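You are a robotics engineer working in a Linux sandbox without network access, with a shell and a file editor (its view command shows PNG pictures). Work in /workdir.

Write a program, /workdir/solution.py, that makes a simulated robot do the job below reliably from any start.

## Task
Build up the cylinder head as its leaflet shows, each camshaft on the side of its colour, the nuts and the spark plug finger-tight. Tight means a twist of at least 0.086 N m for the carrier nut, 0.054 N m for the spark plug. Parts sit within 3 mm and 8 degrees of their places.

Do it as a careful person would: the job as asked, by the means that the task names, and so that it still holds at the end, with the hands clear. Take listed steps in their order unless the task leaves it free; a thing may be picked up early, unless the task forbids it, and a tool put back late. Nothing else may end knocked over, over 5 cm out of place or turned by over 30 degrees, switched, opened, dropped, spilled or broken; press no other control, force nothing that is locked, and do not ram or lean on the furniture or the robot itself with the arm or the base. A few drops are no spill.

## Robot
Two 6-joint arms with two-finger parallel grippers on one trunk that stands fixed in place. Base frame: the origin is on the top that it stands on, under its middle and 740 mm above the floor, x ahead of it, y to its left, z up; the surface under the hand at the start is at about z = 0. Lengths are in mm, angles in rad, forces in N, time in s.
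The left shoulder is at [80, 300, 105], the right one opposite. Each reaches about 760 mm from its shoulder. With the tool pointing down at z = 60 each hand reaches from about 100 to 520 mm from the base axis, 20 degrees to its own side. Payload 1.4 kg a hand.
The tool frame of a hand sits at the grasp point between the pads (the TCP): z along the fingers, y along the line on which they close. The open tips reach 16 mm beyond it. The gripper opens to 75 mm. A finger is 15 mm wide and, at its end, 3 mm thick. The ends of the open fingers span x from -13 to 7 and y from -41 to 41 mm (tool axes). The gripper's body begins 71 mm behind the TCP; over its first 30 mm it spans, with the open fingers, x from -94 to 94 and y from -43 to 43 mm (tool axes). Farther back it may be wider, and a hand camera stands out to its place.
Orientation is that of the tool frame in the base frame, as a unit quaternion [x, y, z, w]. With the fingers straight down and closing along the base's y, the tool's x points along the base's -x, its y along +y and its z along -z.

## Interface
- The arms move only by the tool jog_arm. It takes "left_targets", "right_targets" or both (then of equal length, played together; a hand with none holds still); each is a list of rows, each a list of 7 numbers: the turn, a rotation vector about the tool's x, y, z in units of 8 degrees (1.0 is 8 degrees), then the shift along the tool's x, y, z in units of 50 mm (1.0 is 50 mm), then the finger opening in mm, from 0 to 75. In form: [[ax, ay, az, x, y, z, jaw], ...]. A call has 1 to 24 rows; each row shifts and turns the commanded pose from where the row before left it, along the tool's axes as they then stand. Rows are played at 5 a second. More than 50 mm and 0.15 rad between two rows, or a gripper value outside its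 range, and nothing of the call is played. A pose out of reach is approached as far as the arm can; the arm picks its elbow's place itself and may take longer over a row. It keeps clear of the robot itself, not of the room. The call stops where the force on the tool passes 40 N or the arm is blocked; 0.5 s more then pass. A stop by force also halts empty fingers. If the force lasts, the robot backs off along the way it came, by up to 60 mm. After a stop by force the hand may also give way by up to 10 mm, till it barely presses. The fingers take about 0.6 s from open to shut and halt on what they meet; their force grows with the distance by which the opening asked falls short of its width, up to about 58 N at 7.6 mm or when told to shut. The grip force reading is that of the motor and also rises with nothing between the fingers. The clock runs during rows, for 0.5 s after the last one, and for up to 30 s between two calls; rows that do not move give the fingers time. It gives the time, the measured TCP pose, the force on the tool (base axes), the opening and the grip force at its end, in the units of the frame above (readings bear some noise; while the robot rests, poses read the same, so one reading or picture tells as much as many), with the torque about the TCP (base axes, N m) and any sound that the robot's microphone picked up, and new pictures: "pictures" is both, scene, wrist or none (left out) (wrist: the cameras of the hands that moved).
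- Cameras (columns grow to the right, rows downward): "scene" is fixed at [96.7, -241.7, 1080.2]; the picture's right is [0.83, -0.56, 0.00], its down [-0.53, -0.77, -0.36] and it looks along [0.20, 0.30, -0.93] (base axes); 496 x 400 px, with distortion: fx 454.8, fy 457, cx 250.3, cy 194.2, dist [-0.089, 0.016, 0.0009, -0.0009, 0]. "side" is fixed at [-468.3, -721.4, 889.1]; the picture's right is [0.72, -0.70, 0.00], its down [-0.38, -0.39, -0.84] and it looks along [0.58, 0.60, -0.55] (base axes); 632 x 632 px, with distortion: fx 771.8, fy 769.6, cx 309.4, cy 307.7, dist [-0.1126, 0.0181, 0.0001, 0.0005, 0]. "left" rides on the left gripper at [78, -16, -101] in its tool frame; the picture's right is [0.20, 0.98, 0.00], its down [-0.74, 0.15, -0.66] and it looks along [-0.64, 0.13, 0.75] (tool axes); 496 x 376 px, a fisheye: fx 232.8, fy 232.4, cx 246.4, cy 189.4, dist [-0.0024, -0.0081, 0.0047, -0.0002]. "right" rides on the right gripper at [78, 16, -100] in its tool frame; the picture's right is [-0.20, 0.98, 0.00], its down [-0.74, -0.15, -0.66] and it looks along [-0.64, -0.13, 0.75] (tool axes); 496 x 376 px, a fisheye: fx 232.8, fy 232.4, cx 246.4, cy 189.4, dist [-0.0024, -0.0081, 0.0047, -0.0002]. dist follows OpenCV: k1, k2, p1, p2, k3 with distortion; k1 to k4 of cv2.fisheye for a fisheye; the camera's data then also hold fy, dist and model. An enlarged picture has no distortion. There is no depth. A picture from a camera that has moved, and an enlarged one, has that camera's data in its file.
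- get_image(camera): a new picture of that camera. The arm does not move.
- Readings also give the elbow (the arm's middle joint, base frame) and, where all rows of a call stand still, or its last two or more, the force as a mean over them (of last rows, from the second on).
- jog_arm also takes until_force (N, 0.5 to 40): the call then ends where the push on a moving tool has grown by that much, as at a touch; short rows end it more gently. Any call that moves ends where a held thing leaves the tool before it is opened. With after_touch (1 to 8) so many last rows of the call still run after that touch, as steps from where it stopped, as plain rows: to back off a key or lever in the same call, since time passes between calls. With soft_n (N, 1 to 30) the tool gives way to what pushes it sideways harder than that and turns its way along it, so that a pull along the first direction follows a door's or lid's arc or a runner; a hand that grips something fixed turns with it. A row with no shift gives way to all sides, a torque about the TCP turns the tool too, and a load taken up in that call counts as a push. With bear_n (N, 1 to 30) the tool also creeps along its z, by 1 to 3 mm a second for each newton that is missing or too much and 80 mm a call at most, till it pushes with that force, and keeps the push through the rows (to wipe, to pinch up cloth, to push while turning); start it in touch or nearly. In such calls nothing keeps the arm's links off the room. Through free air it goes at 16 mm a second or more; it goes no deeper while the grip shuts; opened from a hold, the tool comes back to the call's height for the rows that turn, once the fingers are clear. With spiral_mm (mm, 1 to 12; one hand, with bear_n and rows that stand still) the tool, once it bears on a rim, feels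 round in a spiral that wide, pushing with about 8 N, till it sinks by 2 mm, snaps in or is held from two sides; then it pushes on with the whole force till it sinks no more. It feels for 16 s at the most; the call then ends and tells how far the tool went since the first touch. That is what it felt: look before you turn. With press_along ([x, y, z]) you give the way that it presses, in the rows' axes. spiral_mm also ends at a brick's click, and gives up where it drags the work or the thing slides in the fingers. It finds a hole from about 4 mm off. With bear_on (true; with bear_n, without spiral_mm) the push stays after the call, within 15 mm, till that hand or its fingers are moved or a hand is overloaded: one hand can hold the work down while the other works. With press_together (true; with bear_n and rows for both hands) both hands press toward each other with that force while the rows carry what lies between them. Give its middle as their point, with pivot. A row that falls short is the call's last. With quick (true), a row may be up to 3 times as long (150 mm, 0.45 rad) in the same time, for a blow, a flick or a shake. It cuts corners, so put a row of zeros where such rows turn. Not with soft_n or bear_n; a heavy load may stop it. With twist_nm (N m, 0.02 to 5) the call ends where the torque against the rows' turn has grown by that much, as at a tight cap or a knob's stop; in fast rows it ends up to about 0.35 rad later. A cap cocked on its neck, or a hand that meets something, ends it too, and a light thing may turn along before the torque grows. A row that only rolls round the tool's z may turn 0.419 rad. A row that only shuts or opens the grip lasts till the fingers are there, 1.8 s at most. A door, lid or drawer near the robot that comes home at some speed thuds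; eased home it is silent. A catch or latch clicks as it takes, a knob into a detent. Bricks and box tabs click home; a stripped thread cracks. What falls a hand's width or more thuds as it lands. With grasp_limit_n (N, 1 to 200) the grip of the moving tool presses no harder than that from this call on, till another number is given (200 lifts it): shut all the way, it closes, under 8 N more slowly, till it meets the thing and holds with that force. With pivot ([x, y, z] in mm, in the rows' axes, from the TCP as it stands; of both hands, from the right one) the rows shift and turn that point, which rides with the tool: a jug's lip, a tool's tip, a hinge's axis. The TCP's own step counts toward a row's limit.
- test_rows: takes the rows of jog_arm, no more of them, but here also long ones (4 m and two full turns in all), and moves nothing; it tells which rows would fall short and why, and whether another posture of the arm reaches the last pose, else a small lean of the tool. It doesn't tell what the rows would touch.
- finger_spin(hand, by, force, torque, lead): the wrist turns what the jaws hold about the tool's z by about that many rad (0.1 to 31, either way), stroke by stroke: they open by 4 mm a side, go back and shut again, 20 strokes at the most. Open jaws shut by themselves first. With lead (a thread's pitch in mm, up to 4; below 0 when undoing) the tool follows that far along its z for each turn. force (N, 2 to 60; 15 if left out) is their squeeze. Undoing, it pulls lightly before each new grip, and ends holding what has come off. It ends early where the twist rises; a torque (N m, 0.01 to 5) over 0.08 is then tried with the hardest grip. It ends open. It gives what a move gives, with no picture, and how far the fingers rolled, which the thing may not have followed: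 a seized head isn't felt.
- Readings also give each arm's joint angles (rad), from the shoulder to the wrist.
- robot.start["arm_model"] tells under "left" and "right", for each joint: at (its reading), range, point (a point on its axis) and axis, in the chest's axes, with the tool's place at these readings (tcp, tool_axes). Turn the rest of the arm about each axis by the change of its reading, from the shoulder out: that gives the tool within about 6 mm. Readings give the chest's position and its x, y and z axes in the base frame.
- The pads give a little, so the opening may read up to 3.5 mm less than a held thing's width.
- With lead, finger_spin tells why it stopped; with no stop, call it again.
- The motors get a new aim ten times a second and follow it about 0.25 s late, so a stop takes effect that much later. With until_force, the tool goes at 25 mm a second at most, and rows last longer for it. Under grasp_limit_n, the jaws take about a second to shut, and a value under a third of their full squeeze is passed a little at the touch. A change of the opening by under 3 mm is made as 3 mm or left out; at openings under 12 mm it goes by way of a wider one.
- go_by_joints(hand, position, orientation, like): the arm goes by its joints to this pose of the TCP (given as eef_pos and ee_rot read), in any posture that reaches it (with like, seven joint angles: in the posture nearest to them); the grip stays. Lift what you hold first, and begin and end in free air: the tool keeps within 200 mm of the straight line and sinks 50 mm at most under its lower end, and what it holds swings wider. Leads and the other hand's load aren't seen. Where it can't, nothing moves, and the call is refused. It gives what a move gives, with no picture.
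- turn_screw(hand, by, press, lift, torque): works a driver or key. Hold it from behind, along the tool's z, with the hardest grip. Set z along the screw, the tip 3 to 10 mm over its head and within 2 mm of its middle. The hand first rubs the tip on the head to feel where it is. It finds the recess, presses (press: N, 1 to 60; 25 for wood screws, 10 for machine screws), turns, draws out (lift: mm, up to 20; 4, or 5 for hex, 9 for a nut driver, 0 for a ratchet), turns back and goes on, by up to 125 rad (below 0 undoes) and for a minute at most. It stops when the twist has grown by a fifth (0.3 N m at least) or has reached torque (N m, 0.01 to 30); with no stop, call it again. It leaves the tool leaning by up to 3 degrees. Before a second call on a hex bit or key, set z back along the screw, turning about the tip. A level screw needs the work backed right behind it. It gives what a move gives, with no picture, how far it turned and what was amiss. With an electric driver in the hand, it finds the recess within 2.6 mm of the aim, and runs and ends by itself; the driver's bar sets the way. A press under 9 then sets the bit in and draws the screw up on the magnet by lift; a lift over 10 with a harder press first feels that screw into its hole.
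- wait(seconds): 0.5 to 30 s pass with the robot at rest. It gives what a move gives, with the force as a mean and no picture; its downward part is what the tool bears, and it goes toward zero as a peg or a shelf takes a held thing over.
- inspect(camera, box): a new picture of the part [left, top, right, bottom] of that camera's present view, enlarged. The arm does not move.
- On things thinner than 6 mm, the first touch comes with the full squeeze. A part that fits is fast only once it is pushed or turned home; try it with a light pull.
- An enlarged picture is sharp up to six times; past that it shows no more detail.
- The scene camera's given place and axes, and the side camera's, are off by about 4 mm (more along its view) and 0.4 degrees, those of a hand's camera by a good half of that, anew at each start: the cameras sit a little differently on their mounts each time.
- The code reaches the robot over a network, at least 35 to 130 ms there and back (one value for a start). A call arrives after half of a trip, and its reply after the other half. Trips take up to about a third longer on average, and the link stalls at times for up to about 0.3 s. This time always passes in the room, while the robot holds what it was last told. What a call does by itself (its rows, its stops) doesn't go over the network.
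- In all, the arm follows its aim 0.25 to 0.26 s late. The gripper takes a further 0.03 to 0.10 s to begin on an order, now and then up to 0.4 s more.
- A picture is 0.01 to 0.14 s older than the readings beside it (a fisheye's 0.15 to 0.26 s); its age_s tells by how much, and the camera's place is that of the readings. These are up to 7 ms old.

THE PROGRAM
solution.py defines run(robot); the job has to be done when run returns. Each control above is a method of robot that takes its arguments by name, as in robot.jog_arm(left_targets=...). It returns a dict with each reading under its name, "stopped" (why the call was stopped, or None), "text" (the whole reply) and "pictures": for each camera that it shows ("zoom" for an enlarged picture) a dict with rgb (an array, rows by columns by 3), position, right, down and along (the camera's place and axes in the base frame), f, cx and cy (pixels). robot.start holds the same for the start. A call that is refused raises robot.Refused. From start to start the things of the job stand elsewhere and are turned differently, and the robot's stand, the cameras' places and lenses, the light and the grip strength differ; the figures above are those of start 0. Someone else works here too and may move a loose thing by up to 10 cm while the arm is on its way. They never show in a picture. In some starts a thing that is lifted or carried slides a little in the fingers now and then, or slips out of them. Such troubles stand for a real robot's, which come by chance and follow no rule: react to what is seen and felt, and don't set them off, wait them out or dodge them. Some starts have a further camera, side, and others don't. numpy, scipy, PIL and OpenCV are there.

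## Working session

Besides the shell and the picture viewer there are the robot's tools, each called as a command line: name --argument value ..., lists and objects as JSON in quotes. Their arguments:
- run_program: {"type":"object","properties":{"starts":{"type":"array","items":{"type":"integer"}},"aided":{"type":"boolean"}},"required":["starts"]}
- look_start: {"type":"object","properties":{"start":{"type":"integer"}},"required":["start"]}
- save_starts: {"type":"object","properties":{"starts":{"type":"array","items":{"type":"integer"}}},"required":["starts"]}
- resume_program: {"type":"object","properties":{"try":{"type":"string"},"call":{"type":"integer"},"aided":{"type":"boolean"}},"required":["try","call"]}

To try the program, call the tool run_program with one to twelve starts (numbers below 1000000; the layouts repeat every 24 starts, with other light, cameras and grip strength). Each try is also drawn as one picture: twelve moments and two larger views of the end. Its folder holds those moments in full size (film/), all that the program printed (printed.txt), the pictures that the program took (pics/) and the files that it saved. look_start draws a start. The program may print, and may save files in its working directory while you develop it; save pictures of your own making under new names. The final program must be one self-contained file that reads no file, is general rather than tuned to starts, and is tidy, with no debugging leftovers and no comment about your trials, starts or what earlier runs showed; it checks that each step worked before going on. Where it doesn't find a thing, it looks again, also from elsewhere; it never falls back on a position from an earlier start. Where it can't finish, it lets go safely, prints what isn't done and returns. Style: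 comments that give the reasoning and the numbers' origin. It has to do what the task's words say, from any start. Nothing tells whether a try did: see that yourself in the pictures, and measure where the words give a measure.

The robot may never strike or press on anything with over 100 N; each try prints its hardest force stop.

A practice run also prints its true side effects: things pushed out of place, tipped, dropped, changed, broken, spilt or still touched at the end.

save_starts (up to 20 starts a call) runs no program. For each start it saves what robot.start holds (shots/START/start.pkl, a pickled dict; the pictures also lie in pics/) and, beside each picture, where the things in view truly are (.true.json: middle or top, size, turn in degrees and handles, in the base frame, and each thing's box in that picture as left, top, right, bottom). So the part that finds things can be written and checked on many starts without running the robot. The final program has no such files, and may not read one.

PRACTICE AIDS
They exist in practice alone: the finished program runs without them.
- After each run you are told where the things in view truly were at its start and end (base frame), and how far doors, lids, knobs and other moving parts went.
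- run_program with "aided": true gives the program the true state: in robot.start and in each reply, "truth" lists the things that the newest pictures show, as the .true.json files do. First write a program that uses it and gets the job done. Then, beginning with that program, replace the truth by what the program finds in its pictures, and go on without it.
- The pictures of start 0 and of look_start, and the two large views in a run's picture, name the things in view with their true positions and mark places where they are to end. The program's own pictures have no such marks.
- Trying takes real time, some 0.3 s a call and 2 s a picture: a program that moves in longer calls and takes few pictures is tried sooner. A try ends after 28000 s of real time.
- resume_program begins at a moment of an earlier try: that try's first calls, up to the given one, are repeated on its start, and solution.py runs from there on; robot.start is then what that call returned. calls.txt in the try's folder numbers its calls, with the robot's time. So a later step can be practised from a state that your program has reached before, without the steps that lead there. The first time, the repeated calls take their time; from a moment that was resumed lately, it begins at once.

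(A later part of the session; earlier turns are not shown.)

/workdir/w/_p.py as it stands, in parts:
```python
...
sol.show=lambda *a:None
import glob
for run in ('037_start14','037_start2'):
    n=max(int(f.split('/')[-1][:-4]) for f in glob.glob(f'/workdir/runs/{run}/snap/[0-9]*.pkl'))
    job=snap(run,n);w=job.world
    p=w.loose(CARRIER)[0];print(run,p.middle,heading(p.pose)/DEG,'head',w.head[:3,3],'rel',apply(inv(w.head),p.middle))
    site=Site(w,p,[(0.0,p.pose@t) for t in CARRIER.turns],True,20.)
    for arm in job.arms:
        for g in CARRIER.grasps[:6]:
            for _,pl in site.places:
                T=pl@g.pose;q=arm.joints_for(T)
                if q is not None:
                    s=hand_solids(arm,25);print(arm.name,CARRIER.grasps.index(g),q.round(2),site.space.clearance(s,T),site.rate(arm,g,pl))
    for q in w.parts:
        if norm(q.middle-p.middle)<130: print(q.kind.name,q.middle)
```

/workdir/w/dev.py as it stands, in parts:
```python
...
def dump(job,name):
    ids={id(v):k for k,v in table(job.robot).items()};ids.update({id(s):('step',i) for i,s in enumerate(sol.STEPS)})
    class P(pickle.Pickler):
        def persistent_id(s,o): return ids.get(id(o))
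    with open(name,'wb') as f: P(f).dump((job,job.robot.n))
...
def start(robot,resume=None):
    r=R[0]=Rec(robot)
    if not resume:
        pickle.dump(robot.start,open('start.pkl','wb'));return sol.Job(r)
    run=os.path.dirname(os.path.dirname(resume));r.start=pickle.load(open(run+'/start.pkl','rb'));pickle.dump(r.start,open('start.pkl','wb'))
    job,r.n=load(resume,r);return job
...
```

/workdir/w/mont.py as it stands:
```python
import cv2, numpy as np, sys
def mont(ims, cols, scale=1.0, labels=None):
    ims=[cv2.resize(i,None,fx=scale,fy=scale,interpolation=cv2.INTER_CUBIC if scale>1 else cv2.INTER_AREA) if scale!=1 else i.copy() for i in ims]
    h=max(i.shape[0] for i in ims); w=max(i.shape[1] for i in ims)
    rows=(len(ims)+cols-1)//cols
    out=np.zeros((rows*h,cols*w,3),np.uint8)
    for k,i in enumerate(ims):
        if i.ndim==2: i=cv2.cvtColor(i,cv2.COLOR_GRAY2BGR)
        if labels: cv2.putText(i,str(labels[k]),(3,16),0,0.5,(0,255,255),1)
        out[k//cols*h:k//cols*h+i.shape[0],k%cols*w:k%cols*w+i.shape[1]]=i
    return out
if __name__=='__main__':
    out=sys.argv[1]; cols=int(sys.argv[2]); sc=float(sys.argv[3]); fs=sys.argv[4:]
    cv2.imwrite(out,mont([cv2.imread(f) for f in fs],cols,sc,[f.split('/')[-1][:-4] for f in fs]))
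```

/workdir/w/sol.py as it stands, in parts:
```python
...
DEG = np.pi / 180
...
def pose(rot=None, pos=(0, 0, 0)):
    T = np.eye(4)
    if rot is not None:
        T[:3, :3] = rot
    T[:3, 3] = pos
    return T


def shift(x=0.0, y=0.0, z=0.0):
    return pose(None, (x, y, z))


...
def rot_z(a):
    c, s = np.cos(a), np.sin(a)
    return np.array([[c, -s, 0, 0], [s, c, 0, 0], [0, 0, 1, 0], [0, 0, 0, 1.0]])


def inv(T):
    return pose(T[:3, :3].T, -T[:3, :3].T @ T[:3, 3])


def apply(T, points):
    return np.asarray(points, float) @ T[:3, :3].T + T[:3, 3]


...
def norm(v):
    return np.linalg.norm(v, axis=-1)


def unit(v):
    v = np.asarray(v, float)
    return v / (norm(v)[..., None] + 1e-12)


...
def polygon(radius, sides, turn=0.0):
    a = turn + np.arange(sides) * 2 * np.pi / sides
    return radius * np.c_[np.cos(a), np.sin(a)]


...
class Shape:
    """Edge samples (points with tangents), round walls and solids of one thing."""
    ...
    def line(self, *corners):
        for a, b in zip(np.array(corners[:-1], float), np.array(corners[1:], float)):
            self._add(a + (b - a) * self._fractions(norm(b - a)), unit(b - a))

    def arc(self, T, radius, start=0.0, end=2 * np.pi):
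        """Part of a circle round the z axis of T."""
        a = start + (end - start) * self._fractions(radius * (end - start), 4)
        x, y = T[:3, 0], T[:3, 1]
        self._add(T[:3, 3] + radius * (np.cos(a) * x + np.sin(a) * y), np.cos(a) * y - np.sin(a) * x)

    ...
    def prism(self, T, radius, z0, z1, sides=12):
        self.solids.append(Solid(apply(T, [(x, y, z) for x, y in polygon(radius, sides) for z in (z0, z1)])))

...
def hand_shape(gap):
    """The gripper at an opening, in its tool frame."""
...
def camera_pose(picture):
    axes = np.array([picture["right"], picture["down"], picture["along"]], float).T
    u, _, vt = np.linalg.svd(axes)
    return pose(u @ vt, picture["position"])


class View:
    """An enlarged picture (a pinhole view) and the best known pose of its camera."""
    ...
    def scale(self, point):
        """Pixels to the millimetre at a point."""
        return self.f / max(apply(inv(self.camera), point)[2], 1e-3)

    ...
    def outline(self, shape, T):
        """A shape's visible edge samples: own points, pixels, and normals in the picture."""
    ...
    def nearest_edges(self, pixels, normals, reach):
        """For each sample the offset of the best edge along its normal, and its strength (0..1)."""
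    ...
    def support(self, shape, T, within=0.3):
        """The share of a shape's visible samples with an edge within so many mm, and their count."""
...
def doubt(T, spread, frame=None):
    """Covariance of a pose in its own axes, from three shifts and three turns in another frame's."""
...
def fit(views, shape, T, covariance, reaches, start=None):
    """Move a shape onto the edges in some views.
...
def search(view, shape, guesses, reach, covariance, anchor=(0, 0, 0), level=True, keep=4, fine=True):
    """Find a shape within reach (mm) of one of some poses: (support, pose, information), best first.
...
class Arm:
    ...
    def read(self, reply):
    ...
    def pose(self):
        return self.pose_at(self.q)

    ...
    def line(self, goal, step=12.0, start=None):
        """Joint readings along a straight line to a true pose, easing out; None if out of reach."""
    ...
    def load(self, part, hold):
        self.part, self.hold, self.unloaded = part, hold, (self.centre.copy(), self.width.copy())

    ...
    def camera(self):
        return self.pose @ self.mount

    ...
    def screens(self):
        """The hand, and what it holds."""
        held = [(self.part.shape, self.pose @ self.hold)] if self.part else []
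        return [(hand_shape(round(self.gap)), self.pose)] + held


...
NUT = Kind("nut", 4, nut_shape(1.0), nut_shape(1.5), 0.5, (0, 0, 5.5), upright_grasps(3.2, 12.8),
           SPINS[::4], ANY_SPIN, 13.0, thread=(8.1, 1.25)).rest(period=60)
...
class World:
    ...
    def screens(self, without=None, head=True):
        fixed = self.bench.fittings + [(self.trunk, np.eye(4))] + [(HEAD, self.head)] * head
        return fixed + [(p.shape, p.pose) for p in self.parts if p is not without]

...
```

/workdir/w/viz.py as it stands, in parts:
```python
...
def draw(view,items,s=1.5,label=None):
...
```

```bash
cd /workdir/w; D=../runs/037_start8/dbg; E=../runs/037_start7/dbg; python3 mont.py /tmp/m.jpg 3 0.85 $D/0750_part.jpg $D/0761_held.jpg $D/0766_held.jpg $E/0901_held.jpg $E/0905_held.jpg $E/0917_held.jpg; cat ../src/30_view.py
```

```text
# ---------------------------------------------------------------------------
# Pictures, and fitting shapes to their edges.
# ---------------------------------------------------------------------------
def camera_pose(picture):
    axes = np.array([picture["right"], picture["down"], picture["along"]], float).T
    u, _, vt = np.linalg.svd(axes)
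    return pose(u @ vt, picture["position"])


class View:
    """An enlarged picture (a pinhole view) and the best known pose of its camera."""
    DIRECTIONS = 12

    def __init__(self, picture, camera, screens=()):
        self.rgb = np.asarray(picture["rgb"])
        self.f = float(picture["f"])
        self.centre = np.array([picture["cx"], picture["cy"]], float)
        self.size = np.array(self.rgb.shape[1::-1])
        self.camera = camera
        self.screens = list(screens)          # (shape, pose) of what may stand in the way
        # The root evens out the contrast of edges in shadow and in light.
        tone = cv2.GaussianBlur(np.sqrt(self.rgb.astype(np.float32) * 255), (0, 0), 0.7)
        self.gx = cv2.Scharr(tone, cv2.CV_32F, 1, 0, scale=1 / 32)
        self.gy = cv2.Scharr(tone, cv2.CV_32F, 0, 1, scale=1 / 32)
        self._maps = {}

    def masked(self, shrink, wanted):
        """A smaller view without screens, which has edges only where the table is wanted and not hidden."""
        size = self.size // shrink
        cx, cy = (self.centre + 0.5) / shrink - 0.5
        rgb = cv2.resize(self.rgb[:shrink * size[1], :shrink * size[0]], size, interpolation=cv2.INTER_AREA)
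        view = View({"rgb": rgb, "f": self.f / shrink, "cx": cx, "cy": cy}, self.camera)
        pixels = np.stack(np.meshgrid(*[(np.arange(64) + 0.5) * n / 64 for n in size]), axis=-1)
        points = view.on_plane(pixels.reshape(-1, 2), PLATE_TOP + 4)
        shown = (self.unhidden(points) & wanted(points)).reshape(64, 64).astype(np.uint8)
        view.mask = cv2.resize(cv2.dilate(shown, np.ones((3, 3))), size, interpolation=cv2.INTER_NEAREST)
        view.gx, view.gy = view.gx * view.mask[..., None], view.gy * view.mask[..., None]
        return view

    def project(self, points):
        local = apply(inv(self.camera), points)
        return self.centre + self.f * local[..., :2] / np.maximum(local[..., 2:], 1e-3)

    def inside(self, pixels, margin=2):
        return ((pixels >= margin) & (pixels <= self.size - 1 - margin)).all(axis=-1)

    def ray(self, pixels):
        xy = (np.asarray(pixels, float) - self.centre) / self.f
        return unit(np.concatenate([xy, np.ones_like(xy[..., :1])], axis=-1)) @ self.camera[:3, :3].T

    def on_plane(self, pixels, z):
        eye, ray = self.camera[:3, 3], self.ray(pixels)
        return eye + ray * (z - eye[2]) / np.minimum(ray[..., 2:], -1e-3)

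    def scale(self, point):
        """Pixels to the millimetre at a point."""
        return self.f / max(apply(inv(self.camera), point)[2], 1e-3)

    def colours(self, points, measure):
        """A measure of the colour at each of some points; 0 outside the picture."""
        pixels = self.project(np.reshape(points, (1, -1, 3))).astype(np.float32)
        return measure(cv2.remap(self.rgb, pixels, None, cv2.INTER_LINEAR)[0])

    def unhidden(self, points):
        return unhidden(self.screens, self.camera[:3, 3], points)

    def outline(self, shape, T):
        """A shape's visible edge samples: own points, pixels, and normals in the picture."""
        points, tangents = shape.edges(apply(inv(T), self.camera[:3, 3]))
        world = apply(T, points)
        pixels = self.project(world)
        along = unit(self.project(world + 0.1 * tangents @ T[:3, :3].T) - pixels)
        keep = self.inside(pixels)
        keep[keep] = self.unhidden(world[keep])
        return points[keep], pixels[keep], along[keep, ::-1] * (1, -1)

    def _slopes(self, pixels):
        flat = pixels.reshape(len(pixels), -1, 2).astype(np.float32)
        return [cv2.remap(g, flat, None, cv2.INTER_LINEAR).reshape(*pixels.shape[:-1], 3)
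                for g in (self.gx, self.gy)]

    def nearest_edges(self, pixels, normals, reach):
        """For each sample the offset of the best edge along its normal, and its strength (0..1)."""
        steps = np.arange(-reach - 0.5, reach + 0.75, 0.5)
        tangents = normals[:, ::-1] * (-1, 1)
        grid = (pixels[:, None, None] + steps[:, None, None] * normals[:, None, None]
                + np.array([-1.5, 0, 1.5])[:, None] * tangents[:, None, None])
        gx, gy = (g.mean(axis=2) for g in self._slopes(grid))
        across = norm(gx * normals[:, None, :1] + gy * normals[:, None, 1:])
        along = norm(gx * tangents[:, None, :1] + gy * tangents[:, None, 1:])
        before, at, after = across[:, :-2], across[:, 1:-1], across[:, 2:]
        # An edge counts by how far its slope across outweighs twice its slope along;
        # the grain of the pictures reaches about 2.
        clear = np.maximum(at - 2 * along[:, 1:-1] - 1.5, 0)
        strength = np.where((at >= before) & (at > after), clear / (clear + 4), 0)
        best = np.argmax(strength * np.exp(-0.5 * (steps[1:-1] / (0.7 * reach)) ** 2), axis=1)
        i = np.arange(len(best)), best
        bend = np.minimum(before[i] - 2 * at[i] + after[i], -1e-6)
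        return steps[1:-1][best] + np.clip(0.25 * (before[i] - after[i]) / bend, -0.5, 0.5), strength[i]

    def support(self, shape, T, within=0.3):
        """The share of a shape's visible samples with an edge within so many mm, and their count."""
        _, pixels, normals = self.outline(shape, T)
        if len(pixels) < 8:
            return 0.0, len(pixels)
        reach = max(1.0, round(2 * within * self.scale(T[:3, 3])) / 2)
        _, strength = self.nearest_edges(pixels, normals, reach)
        return float(np.minimum(strength / 0.4, 1).mean()), len(pixels)

    def edge_maps(self, spread):
        """For each direction, how much better an edge of it is near a pixel than is usual there."""
        if spread not in self._maps:
            maps = []
            xx, xy, yy = ((a * b).sum(axis=2) for a, b in
                          ((self.gx, self.gx), (self.gx, self.gy), (self.gy, self.gy)))
            disc = cv2.getStructuringElement(cv2.MORPH_ELLIPSE, (2 * spread + 1,) * 2)
            for k in range(self.DIRECTIONS):
                c, s = math.cos(k * np.pi / self.DIRECTIONS), math.sin(k * np.pi / self.DIRECTIONS)
                across = np.maximum(c * c * xx + 2 * c * s * xy + s * s * yy, 0)
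                clear = np.maximum(np.sqrt(across) - 2 * np.sqrt(np.maximum(xx + yy - across, 0)) - 1.5, 0)
                near = cv2.GaussianBlur(cv2.dilate(clear / (clear + 4), disc), (0, 0), 0.5 + spread / 2)
                maps.append(near - 0.7 * cv2.blur(near, (12 * spread + 9,) * 2))
            self._maps[spread] = np.array(maps)
        return self._maps[spread]

    def slide(self, shape, T, reach, spread):
        """How well the outline fits at each shift of up to reach pixels: an array, rows down."""
        _, pixels, normals = self.outline(shape, T)
        score = np.zeros((2 * reach + 1,) * 2, np.float32)
        maps = self.edge_maps(spread)
        kinds = np.round(np.arctan2(normals[:, 1], normals[:, 0]) * self.DIRECTIONS / np.pi).astype(int)
        for (x, y), kind in zip(np.round(pixels).astype(int), kinds % self.DIRECTIONS):
            x0, y0 = max(x - reach, 0), max(y - reach, 0)
            part = maps[kind, y0:y + reach + 1, x0:x + reach + 1]
            x0, y0 = x0 - x + reach, y0 - y + reach
            score[y0:y0 + part.shape[0], x0:x0 + part.shape[1]] += part
        return score / max(len(pixels), 8)


def peaks(score, count, apart):
    """The best local maxima of a score map as (value, (x, y) from the map's middle)."""
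    tops = np.argwhere(score >= cv2.dilate(score, np.ones((2 * apart + 1,) * 2, np.uint8)))
    values = score[tuple(tops.T)]
    return [(float(values[i]), tops[i, ::-1] - np.array(score.shape[::-1]) // 2)
            for i in np.argsort(-values)[:count]]


def doubt(T, spread, frame=None):
    """Covariance of a pose in its own axes, from three shifts and three turns in another frame's."""
    if frame is None:
        frame = pose(None, T[:3, 3])
    rel = inv(T) @ frame
    carry = np.zeros((6, 6))
    carry[:3, :3] = carry[3:, 3:] = rel[:3, :3]
    carry[:3, 3:] = np.cross(rel[:3, 3], rel[:3, :3].T).T
    return carry @ np.diag(np.square(spread)) @ carry.T


def fit(views, shape, T, covariance, reaches, start=None):
    """Move a shape onto the edges in some views.

    T is where it is expected and covariance how far off that may be; reaches are the distances
    in mm over which edges are sought, round by round. Gives the pose and its information matrix
    from the pictures alone.
    """
    prior = np.linalg.inv(covariance)
    now = T if start is None else start
    information = np.zeros((6, 6))
    for reach in reaches:
        slopes, misses, weights, widths = [], [], [], []
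        for view in views:
            points, pixels, normals = view.outline(shape, now)
            if len(points) < 6:
                continue
            in_pixels = max(1.5, round(2 * reach * view.scale(now[:3, 3])) / 2)
            miss, strength = view.nearest_edges(pixels, normals, in_pixels)
            to_camera = inv(view.camera) @ now
            local = apply(to_camera, points)
            pull = np.c_[normals, -(normals * local[:, :2]).sum(axis=1) / local[:, 2]]
            pull = (pull * view.f / local[:, 2:]) @ to_camera[:3, :3]
            slopes.append(np.c_[pull, np.cross(points, pull)])
            misses.append(miss)
            weights.append(strength)
            widths.append(np.full(len(miss), max(0.5, in_pixels / 4)))
        if not slopes:
            break
        slopes, misses, weights, widths = map(np.concatenate, (slopes, misses, weights, widths))
        off, step = to_step(inv(T) @ now), np.zeros(6)
        for slack in (4, 2, 1, 1, 1):
            w = weights / (1 + ((misses - slopes @ step) / (slack * widths)) ** 2) ** 2 / (2 * widths) ** 2
            information = slopes.T @ (slopes * w[:, None])
            step = np.linalg.solve(information + prior, slopes.T @ (w * misses) - prior @ off)
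        now = now @ from_step(step)
    return now, information


def search(view, shape, guesses, reach, covariance, anchor=(0, 0, 0), level=True, keep=4, fine=True):
    """Find a shape within reach (mm) of one of some poses: (support, pose, information), best first.

    The outline is slid over the picture and the best few places are fitted. With level the
    shape slides at its height, else square to the line of sight. anchor is its middle.
    """
    found, eye = [], view.camera[:3, 3]
    for T in guesses:
        middle = apply(T, anchor)
        scale = view.scale(middle)
        spread = int(np.clip(round(0.6 * scale), 1, 4))
        for value, offset in peaks(view.slide(shape, T, int(reach * scale) + 1, spread), keep, 2 * spread + 1):
            pixel = view.project(middle) + offset
            moved = view.on_plane(pixel, middle[2]) if level else eye + view.ray(pixel) * norm(middle - eye)
            found.append((value, shift(*(moved - middle)) @ T, max(1.0, 2.5 / scale)))
    results = []
    for _, T, wide in sorted(found, key=lambda f: -f[0])[:keep]:
        reaches = wide * np.array([2, 1.5, 1, 0.6, 0.4, 0.3] if fine else [1.5, 1, 0.6])
        T, information = fit([view], shape, T, covariance(T), reaches)
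        results.append((view.support(shape, T)[0], T, information))
    return sorted(results, key=lambda r: -r[0])


def raw_pixels(lens, local):
    """Where points in a camera's frame lie in its plain, distorted picture."""
    off_axis, k = norm(local[..., :2])[..., None] + 1e-9, lens["dist"]
    if lens["model"] == "fisheye":
        a = np.arctan2(off_axis, local[..., 2:])
        radius = a * (1 + k[0] * a ** 2 + k[1] * a ** 4 + k[2] * a ** 6 + k[3] * a ** 8)
    else:
        a = np.minimum(off_axis / np.maximum(local[..., 2:], 1e-3), 1.2)
        radius = a * (1 + k[0] * a ** 2 + k[1] * a ** 4)
    return local[..., :2] / off_axis * radius * (lens["f"], lens["fy"]) + (lens["cx"], lens["cy"])


def enlarge(robot, name, camera, point, radius):
    """An enlarged picture of a ball round a point, or None if little of it is in view."""
    lens = robot.start["pictures"][name]
    local = apply(inv(camera), point)
    across = turn_onto(EZ, unit(local))[:3, :2]
    rim = raw_pixels(lens, local + polygon(radius, 16) @ across.T)
    size = lens["rgb"].shape[1::-1]
    low, high = np.clip(rim.min(axis=0), 0, size), np.clip(rim.max(axis=0) + 1, 0, size)
    if local[2] <= 0 or (high - low < np.maximum(0.4 * np.ptp(rim, axis=0), 12)).any():
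        return None
    return robot.inspect(camera=name, box=[int(v) for v in (*low, *high)])["pictures"]["zoom"]


def in_sight(robot, name, camera, points, margin):
    """Which points lie in a camera's plain picture, by a margin of pixels."""
    lens = robot.start["pictures"][name]
    local = apply(inv(camera), points)
    pixels, size = raw_pixels(lens, local), np.array(lens["rgb"].shape[1::-1])
    return (local[:, 2] > 0) & ((pixels > margin) & (pixels < size - margin)).all(axis=1)
```

View /tmp/m.jpg

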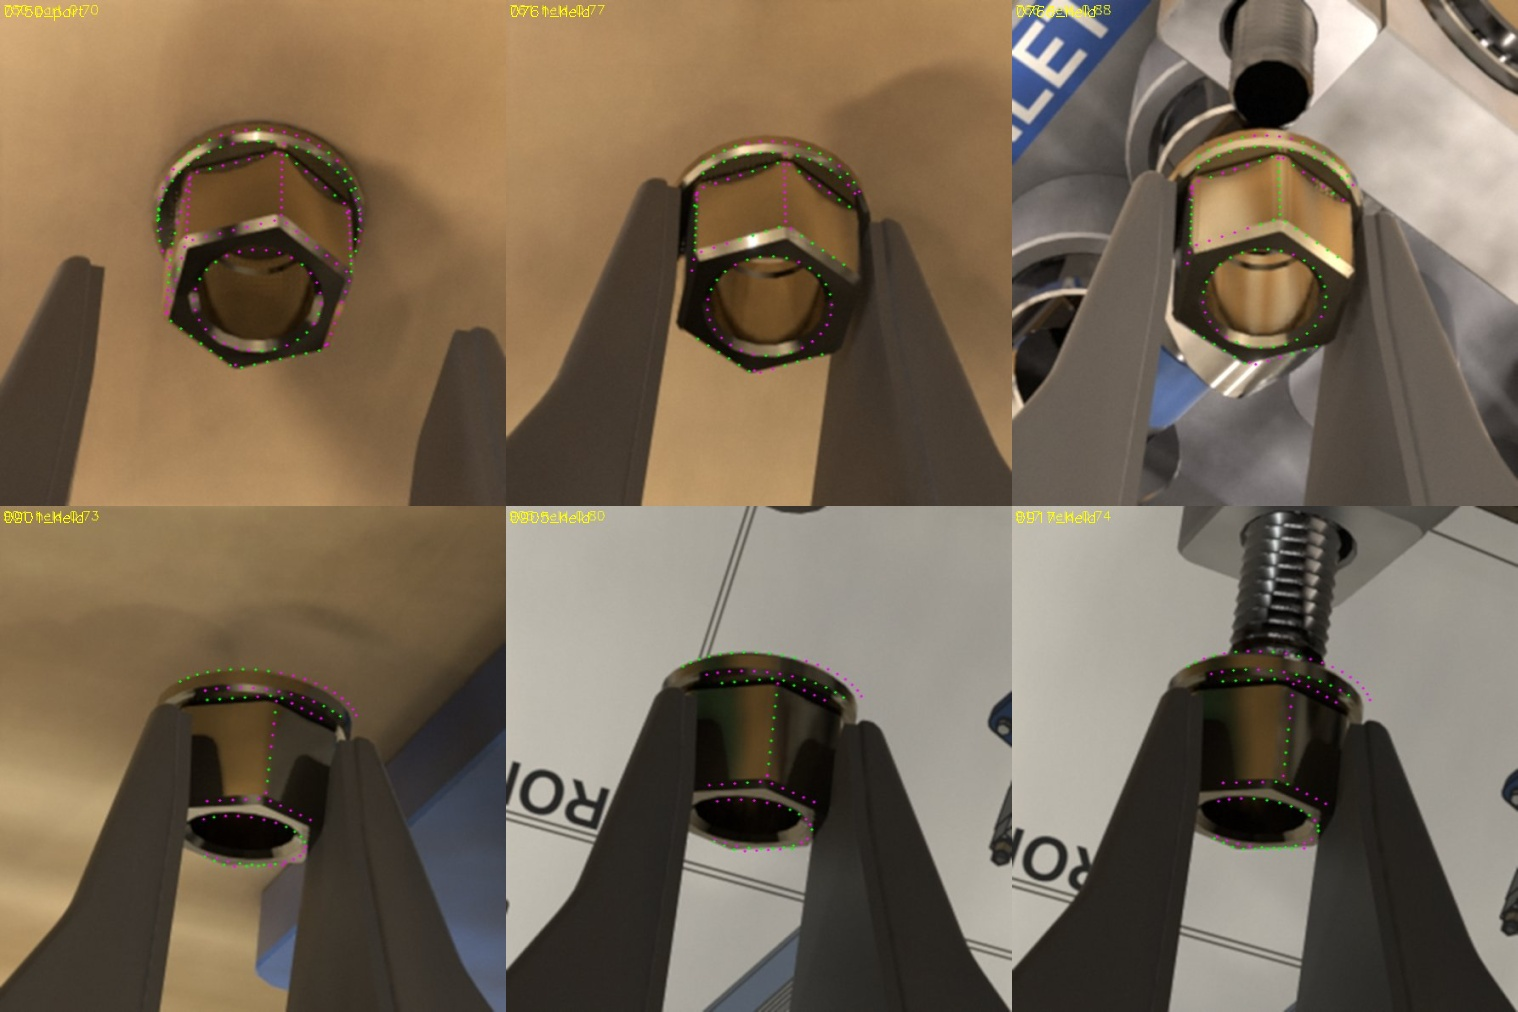

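```bash
cd /workdir/w; cat ../src/20_shape.py; cat viz.py; cat ../runs/037_start8/pics/752_zoom.json | head -30 | tr -d '\n '
```

```text
# ---------------------------------------------------------------------------
# Shapes: the edges that a camera sees of a thing, and convex solids that
# serve both to hide edges and to keep the hand clear of it.
# ---------------------------------------------------------------------------
def polygon(radius, sides, turn=0.0):
    a = turn + np.arange(sides) * 2 * np.pi / sides
    return radius * np.c_[np.cos(a), np.sin(a)]


class Solid:
    """The convex hull of some corners."""

    def __init__(self, corners):
        self.corners = np.asarray(corners, float)
        hull = ConvexHull(self.corners)
        planes = np.unique(hull.equations.round(6), axis=0)
        self.normals, self.offsets = planes[:, :3], planes[:, 3]
        self.triangles = self.corners[hull.simplices]
        self.low, self.high = self.corners.min(axis=0), self.corners.max(axis=0)

    def skin(self, spacing):
        """Points all over the surface, no farther apart than spacing."""
        points = []
        for a, b, c in self.triangles:
            n = int(np.ceil(max(norm(b - a), norm(c - a), norm(c - b)) / spacing))
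            i, j = np.tril_indices(n + 1)
            points.append(a + np.outer(i / n, b - a) + np.outer(j / n, c - b))
        return np.vstack(points)

    def distance(self, points):
        """How far points lie outside (a lower bound beyond corners); < 0 inside."""
        return (points @ self.normals.T + self.offsets).max(axis=1)

    def hides(self, eye, points, grow):
        """Whether the solid, grown by so much, stands between eye and points."""
        start = self.normals @ eye + self.offsets - grow
        slope = (points - eye) @ self.normals.T
        at = -start / np.where(np.abs(slope) < 1e-9, 1e-9, slope)
        enter = np.where(slope < 0, at, 0).max(axis=1)
        leave = np.where(slope >= 0, at, 1).min(axis=1)
        return np.maximum(enter, 0) < np.minimum(leave, 1)


class Shape:
    """Edge samples (points with tangents), round walls and solids of one thing."""

    def __init__(self, spacing):
        self.spacing = spacing
        self.points, self.tangents = np.zeros((0, 3)), np.zeros((0, 3))
        self.walls, self.solids = [], []

    def _add(self, points, tangents):
        self.points = np.vstack([self.points, points])
        self.tangents = np.vstack([self.tangents, np.broadcast_to(tangents, points.shape)])

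    def _fractions(self, length, least=1):
        n = max(least, int(round(round(length, 0) / self.spacing)))
        return (np.arange(n)[:, None] + 0.5) / n

    def line(self, *corners):
        for a, b in zip(np.array(corners[:-1], float), np.array(corners[1:], float)):
            self._add(a + (b - a) * self._fractions(norm(b - a)), unit(b - a))

    def arc(self, T, radius, start=0.0, end=2 * np.pi):
        """Part of a circle round the z axis of T."""
        a = start + (end - start) * self._fractions(radius * (end - start), 4)
        x, y = T[:3, 0], T[:3, 1]
        self._add(T[:3, 3] + radius * (np.cos(a) * x + np.sin(a) * y), np.cos(a) * y - np.sin(a) * x)

    def box(self, low, high):
        self.solids.append(Solid([(x, y, z) for x in (low[0], high[0]) for y in (low[1], high[1])
                                  for z in (low[2], high[2])]))

    def prism(self, T, radius, z0, z1, sides=12):
        self.solids.append(Solid(apply(T, [(x, y, z) for x, y in polygon(radius, sides) for z in (z0, z1)])))

    def cylinder(self, T, radius, z0, z1, rims=(True, True)):
        """A cylinder round the z axis of T: its rims, its outline and its solid."""
        for z, shown in zip((z0, z1), rims):
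            if shown:
                self.arc(T @ shift(z=z), radius)
        heights = z0 + (z1 - z0) * self._fractions(z1 - z0)
        self.walls.append((T[:3, 3] + heights * T[:3, 2], T[:3, 2], radius))
        self.prism(T, radius, z0, z1, 16)

    def extrusion(self, T, outline, z0, z1, uprights=True):
        """A convex outline (x, y) drawn out along the z axis of T."""
        low, high = (apply(T, [(x, y, z) for x, y in outline]) for z in (z0, z1))
        for rim in (low, high):
            self.line(*rim, rim[0])
        for ends in zip(low, high) if uprights else ():
            self.line(*ends)
        self.solids.append(Solid([*low, *high]))

    def edges(self, eye):
        """The samples that can be seen from eye, given in the shape's own frame."""
        points, tangents = [self.points], [self.tangents]
        for middles, axis, radius in self.walls:
            out = eye - middles[0]
            out -= axis * (out @ axis)
            if norm(out) > 1.5 * radius:
                c = radius / norm(out)
                across = np.sqrt(1 - c * c) * np.cross(axis, unit(out))
                for side in (-1, 1):
                    points.append(middles + radius * (c * unit(out) + side * across))
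                    tangents.append(np.broadcast_to(axis, middles.shape))
        points, tangents = np.vstack(points), np.vstack(tangents)
        seen = ~self.hides(eye, points, -0.25)
        return points[seen], tangents[seen]

    def hides(self, eye, points, grow):
        hidden = np.zeros(len(points), bool)
        middle, radius = self.ball
        along = np.maximum(unit(points - eye) @ (middle - eye), 0)
        if (norm(middle - eye) ** 2 - along ** 2 < (radius + abs(grow)) ** 2).any():
            for solid in self.solids:
                hidden |= solid.hides(eye, points, grow)
        return hidden

    def distance(self, points):
        return np.min([solid.distance(points) for solid in self.solids], axis=0)

    @cached_property
    def corners(self):
        return np.vstack([solid.corners for solid in self.solids])

    @cached_property
    def ball(self):
        middle = (self.corners.min(axis=0) + self.corners.max(axis=0)) / 2
        return middle, norm(self.corners - middle).max()

    @cached_property
    def skin(self):
        """Points over the outer surface, about 1.5 spacings apart."""
        points = np.vstack([solid.skin(self.spacing) for solid in self.solids])
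        points = points[self.distance(points) > -0.3]
        points = points[np.argsort(-points[:, 2])]          # of each cell the highest is kept
        cells = np.floor(points / (1.5 * self.spacing)).astype(int)
        return np.vstack([self.corners, points[np.unique(cells, axis=0, return_index=True)[1]]])



def unhidden(screens, eye, points, grow=1.0):
    """Which points an eye sees past some (shape, pose) pairs."""
    seen = np.ones(len(points), bool)
    for shape, T in screens:
        back = inv(T)
        seen &= ~shape.hides(apply(back, eye), apply(back, points), grow)
    return seen
import cv2, numpy as np
def draw(view,items,s=1.5,label=None):
    im=cv2.resize(view.rgb[:,:,::-1].copy(),None,fx=s,fy=s,interpolation=cv2.INTER_CUBIC)
    for k,(shape,T) in enumerate(items):
        _,px,n=view.outline(shape,T)
        if len(px)==0: continue
        m,st=view.nearest_edges(px,n,1.5)
        for p,q in zip(px,st):
            cv2.circle(im,tuple(np.round(((p+.5)*s-.5)*8).astype(int)),8,(0,255,0) if q>.25 else (255,0,255),-1,cv2.LINE_AA,3)
    if label is not None: cv2.putText(im,str(label),(3,16),0,0.5,(0,255,255),1)
    return imcat: ../runs/037_start8/pics/752_zoom.json: No such file or directory
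```

```bash
cd /workdir/w; ls ../runs/037_start8/pics | wc -l; ls ../runs/037_start8/pics | tail -4; f=$(ls ../runs/037_start8/pics/*zoom.json | tail -1); cat $f | tr -d '\n '; echo; grep -c inspect ../runs/037_start8/calls.txt; grep inspect ../runs/037_start8/calls.txt | tail -2 | cut -c1-150; python3 - <<'EOF'
import pickle
f=open('/workdir/runs/037_start8/rec.pkl','rb');L=[]
while True:
    try: n,name,k,r=pickle.load(f)
    except EOFError: break
    if name=='inspect': L.append(n)
print(len(L),L[-3:])
EOF
ls ../runs/037_start8/pics/*zoom.png | wc -l
```

```text
588
997_zoom.json
997_zoom.png
998_zoom.json
998_zoom.png
{"position":[224.2,512.8,233.4],"right":[0.643,0.7647,-0.0405],"down":[0.456,-0.3398,0.8226],"along":[0.6153,-0.5475,-0.5673],"f":1740.4,"cx":259.1,"cy":533.6,"age_s":0.23}
289
1301 2350.3 s inspect
1304 2354.8 s inspect
289 [1298, 1301, 1304]
289
```

```bash
cd /workdir/w; cat > grab.py <<'EOF'
"""close-ups of small parts out of runs' saved pictures -> list of (run,n,label,kind,file,gap,hand)"""
import pickle,glob,re,sys,json,numpy as np,cv2
def listing(d):
    f=open(d+'/rec.pkl','rb');L=[];last={}
    while True:
        try: n,name,k,r=pickle.load(f)
        except EOFError: break
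        if 'left_finger_gap' in r: last=r
        if name=='inspect': L.append((n,k['camera'],last))
    fs=sorted(glob.glob(d+'/pics/*_zoom.png'),key=lambda f:int(f.split('/')[-1].split('_')[0]))
    if len(fs)!=len(L): return []
    at={n:(f,c,r) for (n,c,r),f in zip(L,fs)};out=[];kind=None
    for l in open(d+'/log.txt'):
        w=l.split()
        if w[1]=='STEP': kind=w[3] if w[3]!='spark' else 'plug'
        if w[1] in('part','held') and int(w[0]) in at and '| T' in l:
            f,c,r=at[int(w[0])];v=[np.array(x.split(),float) for x in re.findall(r'\[([-\d. e+]+)\]',l.split('|')[1])]
            out.append(dict(run=d.split('/')[-1],n=int(w[0]),label=w[1],kind=kind,file=f,hand=c,reply=r,true=v[0],off=v[1],support=float(w[2])))
    return out
if __name__=='__main__':
    all=[x for d in sys.argv[1:] for x in listing(d)]
    pickle.dump(all,open('/workdir/w/grab.pkl','wb'))
    import collections;print(collections.Counter((x['kind'],x['label']) for x in all))
EOF
python3 grab.py /workdir/runs/037_*; python3 - <<'EOF'
import pickle,cv2,numpy as np,random
from mont import mont
A=pickle.load(open('/workdir/w/grab.pkl','rb'))
random.seed(1)
ims=[]
for kind in ('nut',):
    L=[x for x in A if x['kind']==kind and x['label']=='part' and x['true'][2]<20][1::2]
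    for x in L[::3][:12]:
        i=cv2.imread(x['file']);h,w=i.shape[:2];ims.append(i[h//2-125:h//2+125,w//2-125:w//2+125])
cv2.imwrite('/tmp/m.jpg',mont(ims,4,1.5))
EOF
```

```text
Counter({('nut', 'part'): 251, ('tappet', 'part'): 146, ('tappet', 'held'): 96, ('nut', 'held'): 86, ('camshaft', 'part'): 83, ('plug', 'part'): 77, ('dowel', 'part'): 71, ('carrier', 'part'): 63, ('camshaft', 'held'): 54, ('dowel', 'held'): 46, ('carrier', 'held'): 44, ('plug', 'held'): 30})
```

View /tmp/m.jpg

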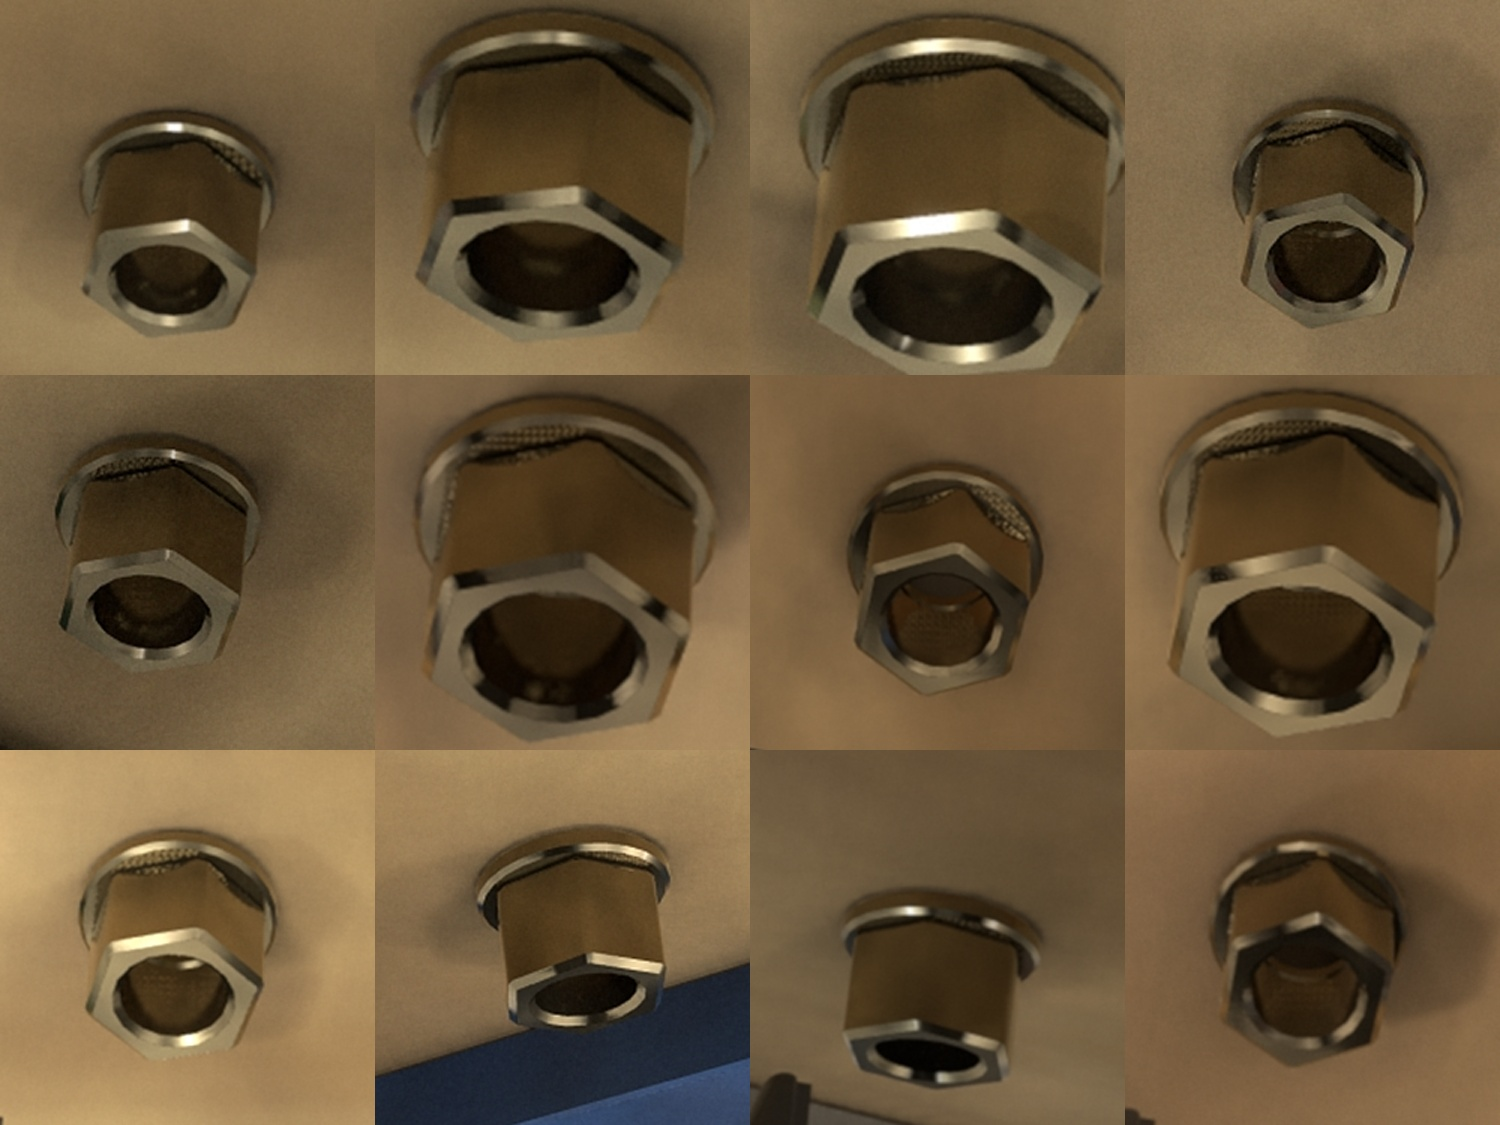

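```bash
cd /workdir/w; cat > ba.py <<'EOF'
import dev,pickle,json,sys
from sol import *
import sol
sol.log=sol.show=lambda *a:None
np.set_printoptions(precision=2,suppress=True,linewidth=200)
def load(x):
    j=json.load(open(x['file'][:-3]+'json'));j['rgb']=cv2.imread(x['file'])[...,::-1]
    r=x['reply'];h=x['hand'];tool=pose(Rotation.from_quat(r[h+'_ee_rot']).as_matrix(),r[h+'_eef_pos'])
    v=View(j,camera_pose(j),[(hand_shape(round(r[h+'_finger_gap'])),tool)]);v.x=x;v.tool=tool
    return v
HEADS={0:(365,130),15:(365,130),19:(365,130),5:(315,230),2:(315,330),**{k:(365,380) for k in (8,10,12,17,18,20)}}
def guess(v,kind):
    x=v.x;true=x['true']+(*HEADS.get(int(x['run'].split('start')[1])%24,(365,80)),0)
    eye=v.camera[:3,3];return shift(*(eye+v.ray(v.size/2)*norm(true-eye)-kind.middle))
def ring(s,r,z,sides):
    if sides: p=[(a,b,z) for a,b in polygon(r,sides)];s.line(*p,p[0])
    else: s.arc(shift(z=z),r)
def adjust(views,poses,build,params,fixed,reach,cov):
    """one Gauss-Newton round for the shape's parameters; build(params) must keep its sample count"""
    n=len(params);H=np.diag(np.where(fixed,1e8,4.0));g=np.zeros(n);S=build(params);D=[]
    for k in range(n):
        p=params.copy();p[k]+=1e-3;D.append((build(p).points-S.points)/1e-3)
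    D=np.array(D);sup=np.zeros(n);cnt=np.zeros(n)
    for i,(v,T) in enumerate(zip(views,poses)):
        T=poses[i]=fit([v],S,T,cov(T),(reach,reach))[0]
        pts,px,nr=v.outline(S,T)
        d=norm(pts[:,None]-S.points);idx=d.argmin(1);own=d.min(1)<1e-6
        ip=max(1.5,round(2*reach*v.scale(T[:3,3]))/2);miss,st=v.nearest_edges(px,nr,ip)
        tc=inv(v.camera)@T;loc=apply(tc,pts);pull=np.c_[nr,-(nr*loc[:,:2]).sum(1)/loc[:,2]];pull=(pull*v.f/loc[:,2:])@tc[:3,:3]
        A=np.c_[pull,np.cross(pts,pull)];B=np.einsum('kij,ij->ik',D[:,idx],pull)*own[:,None]
        w=st/(1+(miss/max(.7,ip/2))**2)**2
        AA=A.T@(A*w[:,None])+np.linalg.inv(cov(T));AB=A.T@(B*w[:,None]);K=np.linalg.solve(AA,AB)
        H+=B.T@(B*w[:,None])-AB.T@K;g+=B.T@(w*miss)-K.T@(A.T@(w*miss))
        m=np.abs(D[:,idx]).sum(2)*own>0;sup+=m@np.minimum(st/.4,1);cnt+=m.sum(1)
    return params+np.linalg.solve(H,g),sup/np.maximum(cnt,1)
EOF
cat > nutba.py <<'EOF'
from ba import *
A=pickle.load(open('grab.pkl','rb'))
L=[x for x in A if x['kind']=='nut' and x['label']=='part' and x['true'][2]<20 and x['support']>.6 and norm(x['off'])<9][::2]+[x for x in A if x['kind']=='nut' and x['label']=='held'][::3]
V=[load(x) for x in L];print(len(V))
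SIDES=(0,0,0,6,6,6,0,0)
def build(p):
    s=Shape(1.0);s._fractions=lambda length,least=1:(np.arange(40 if least==4 else 6)[:,None]+.5)/(40 if least==4 else 6)
    for (r,z),n in zip(p.reshape(-1,2),SIDES): ring(s,r,z,n)
    s.prism(np.eye(4),8.3,0.1,1.2,24);s.prism(np.eye(4),7.4,1.2,10.3,6)
    return s
p=np.array([8.4,.2, 8.4,1.3, 7.8,1.9, 7.5,2.1, 7.505,10.4, 6.85,11, 4.85,11, 4.25,10.4])
fixed=np.zeros(16,bool);fixed[[8,11]]=True
cov=lambda T:doubt(T,[4,4,4,.06,.06,.2],shift(*apply(T,NUT.middle)))
P=[]
for v in V:
    T=guess(v,NUT);T=search(v,NUT.shape,[T@rot_z(a*DEG) for a in range(-24,25,12)],4,cov,NUT.middle,False)[0][1]
    ray=unit(apply(T,NUT.middle)-v.camera[:3,3]);S=build(p)
    P.append(max((fit([v],S,shift(*ray*d)@T,cov(T),(.4,.3,.25))[0] for d in (-6,-3,0,3,6)),key=lambda T:v.support(S,T,.15)[0]))
for it in range(8):
    p,sup=adjust(V,P,build,p,fixed,.3 if it<4 else .2,cov);print(p)
print(sup[::2])
S=build(p);pickle.dump((L,P,p),open('nutba.pkl','wb'))
import viz;from mont import mont
cv2.imwrite('/tmp/m.jpg',mont([viz.draw(v,[(S,T)],2)[int(v.size[1])-230:int(v.size[1])+230,int(v.size[0])-230:int(v.size[0])+230] for v,T in list(zip(V,P))[1::len(V)//6][:6]],3))
EOF
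time python3 nutba.py
```

```text
71
[ 8.36  0.28  8.26  1.38  7.76  1.96  7.46  2.19  7.51 10.41  6.82 11.    4.86 11.02  4.24 10.41]
[ 8.33  0.32  8.19  1.43  7.75  1.97  7.44  2.23  7.51 10.41  6.81 11.    4.86 11.03  4.23 10.41]
[ 8.33  0.35  8.16  1.47  7.74  1.97  7.43  2.26  7.51 10.41  6.81 11.    4.86 11.03  4.23 10.41]
[ 8.33  0.37  8.15  1.49  7.73  1.97  7.43  2.28  7.51 10.42  6.8  11.    4.86 11.03  4.23 10.41]
[ 8.34  0.39  8.15  1.5   7.73  1.97  7.43  2.28  7.51 10.42  6.8  11.    4.86 11.03  4.23 10.41]
[ 8.36  0.4   8.15  1.51  7.72  1.97  7.43  2.29  7.51 10.42  6.81 11.    4.86 11.02  4.23 10.41]
[ 8.38  0.42  8.15  1.51  7.72  1.97  7.43  2.29  7.51 10.42  6.81 11.    4.86 11.03  4.23 10.41]
[ 8.39  0.43  8.15  1.51  7.72  1.97  7.43  2.29  7.51 10.42  6.81 11.    4.86 11.03  4.23 10.41]
[0.7  0.77 0.8  0.84 0.74 0.82 0.83 0.77]
real	0m26.275s
user	0m23.811s
sys	0m1.574s
```

View /tmp/m.jpg

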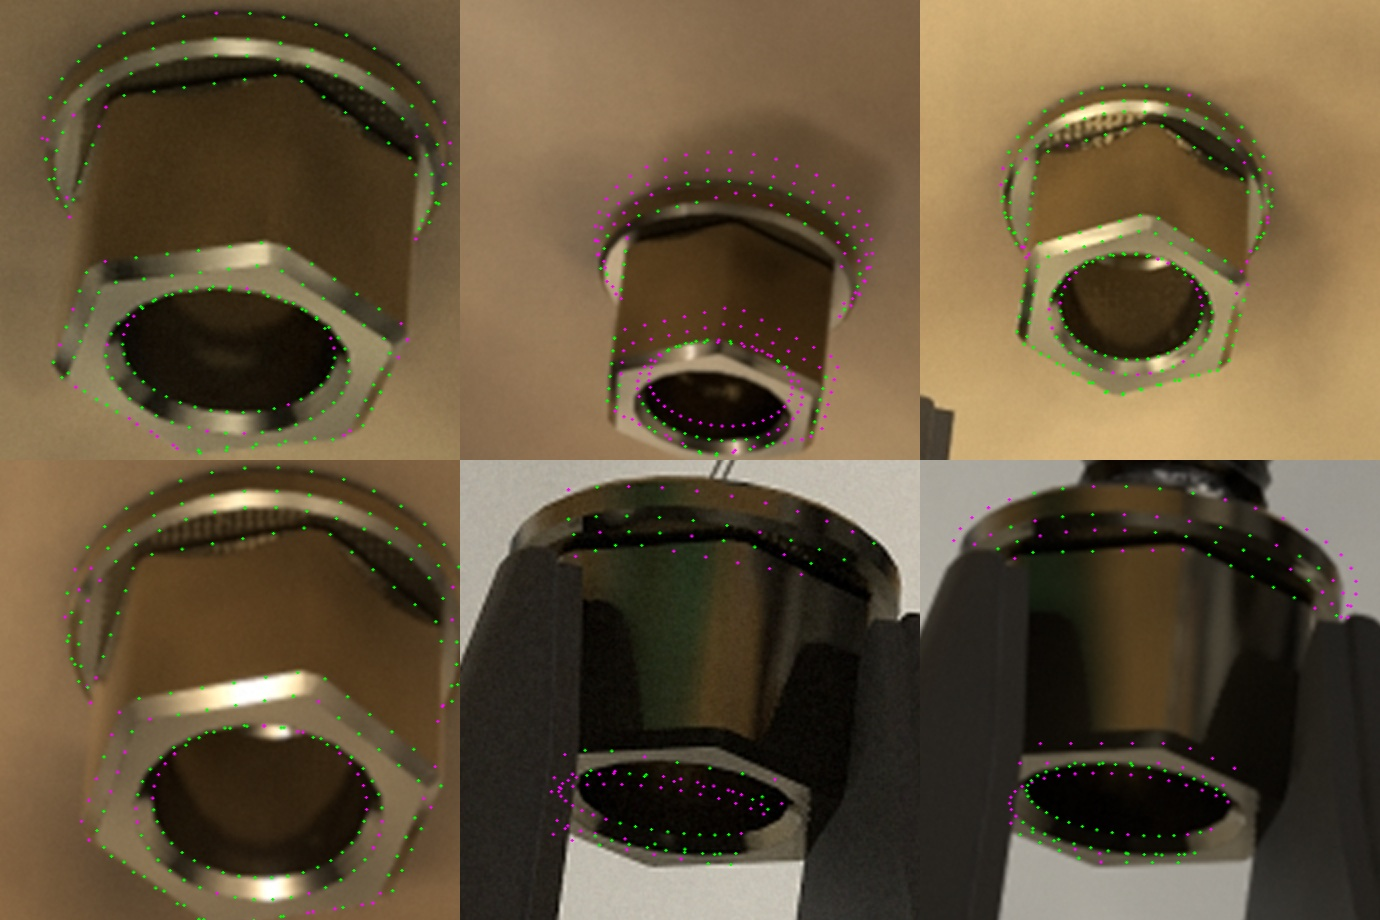

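```bash
cd /workdir/w; python3 - <<'EOF'
import re
s=open('ba.py').read()
a=s.index('def load(x):');b=s.index('def ring(')
s=s[:a]+'''import glob
class Rb:
    class Refused(Exception): pass
JOBS={}
def job_of(run):
    if run not in JOBS:
        r=Rb();r.start=pickle.load(open(f'/workdir/runs/{run}/start.pkl','rb'))
        n=max(int(f.split('/')[-1][:-4]) for f in glob.glob(f'/workdir/runs/{run}/snap/[0-9]*.pkl'))
        JOBS[run]=dev.load(f'/workdir/runs/{run}/snap/{n}.pkl',r)[0]
    return JOBS[run]
def load(x):
    j=json.load(open(x['file'][:-3]+'json'));j['rgb']=cv2.imread(x['file'])[...,::-1]
    job=job_of(x['run']);arm=job.arms[x['hand']=='right'];arm.command=None;arm.bias=np.eye(4);arm.part=None;arm.read(x['reply'])
    v=View(j,arm.camera,arm.screens());v.x=x;v.tool=arm.pose;v.head=job.world.head;v.true=apply(v.head,x['true'])
    return v
def guess(v,kind):
    eye=v.camera[:3,3];return shift(*(eye+v.ray(v.size/2)*norm(v.true-eye)-kind.middle))
'''+s[b:]
open('ba.py','w').write(s)
EOF
python3 - <<'EOF'
import pickle,cv2,numpy as np,random
from mont import mont
A=pickle.load(open('/workdir/w/grab.pkl','rb'))
ims=[]
L=[x for x in A if x['kind']=='plug' and x['label']=='held' and x['true'][2]<90]
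for x in L[::2][:4]+[x for x in A if x['kind']=='plug' and x['label']=='part' and x['true'][2]<60][1::6][:2]:
    ims.append(cv2.imread(x['file']))
cv2.imwrite('/tmp/m.jpg',mont(ims,3,1.05))
EOF
```

```text
(no output)
```

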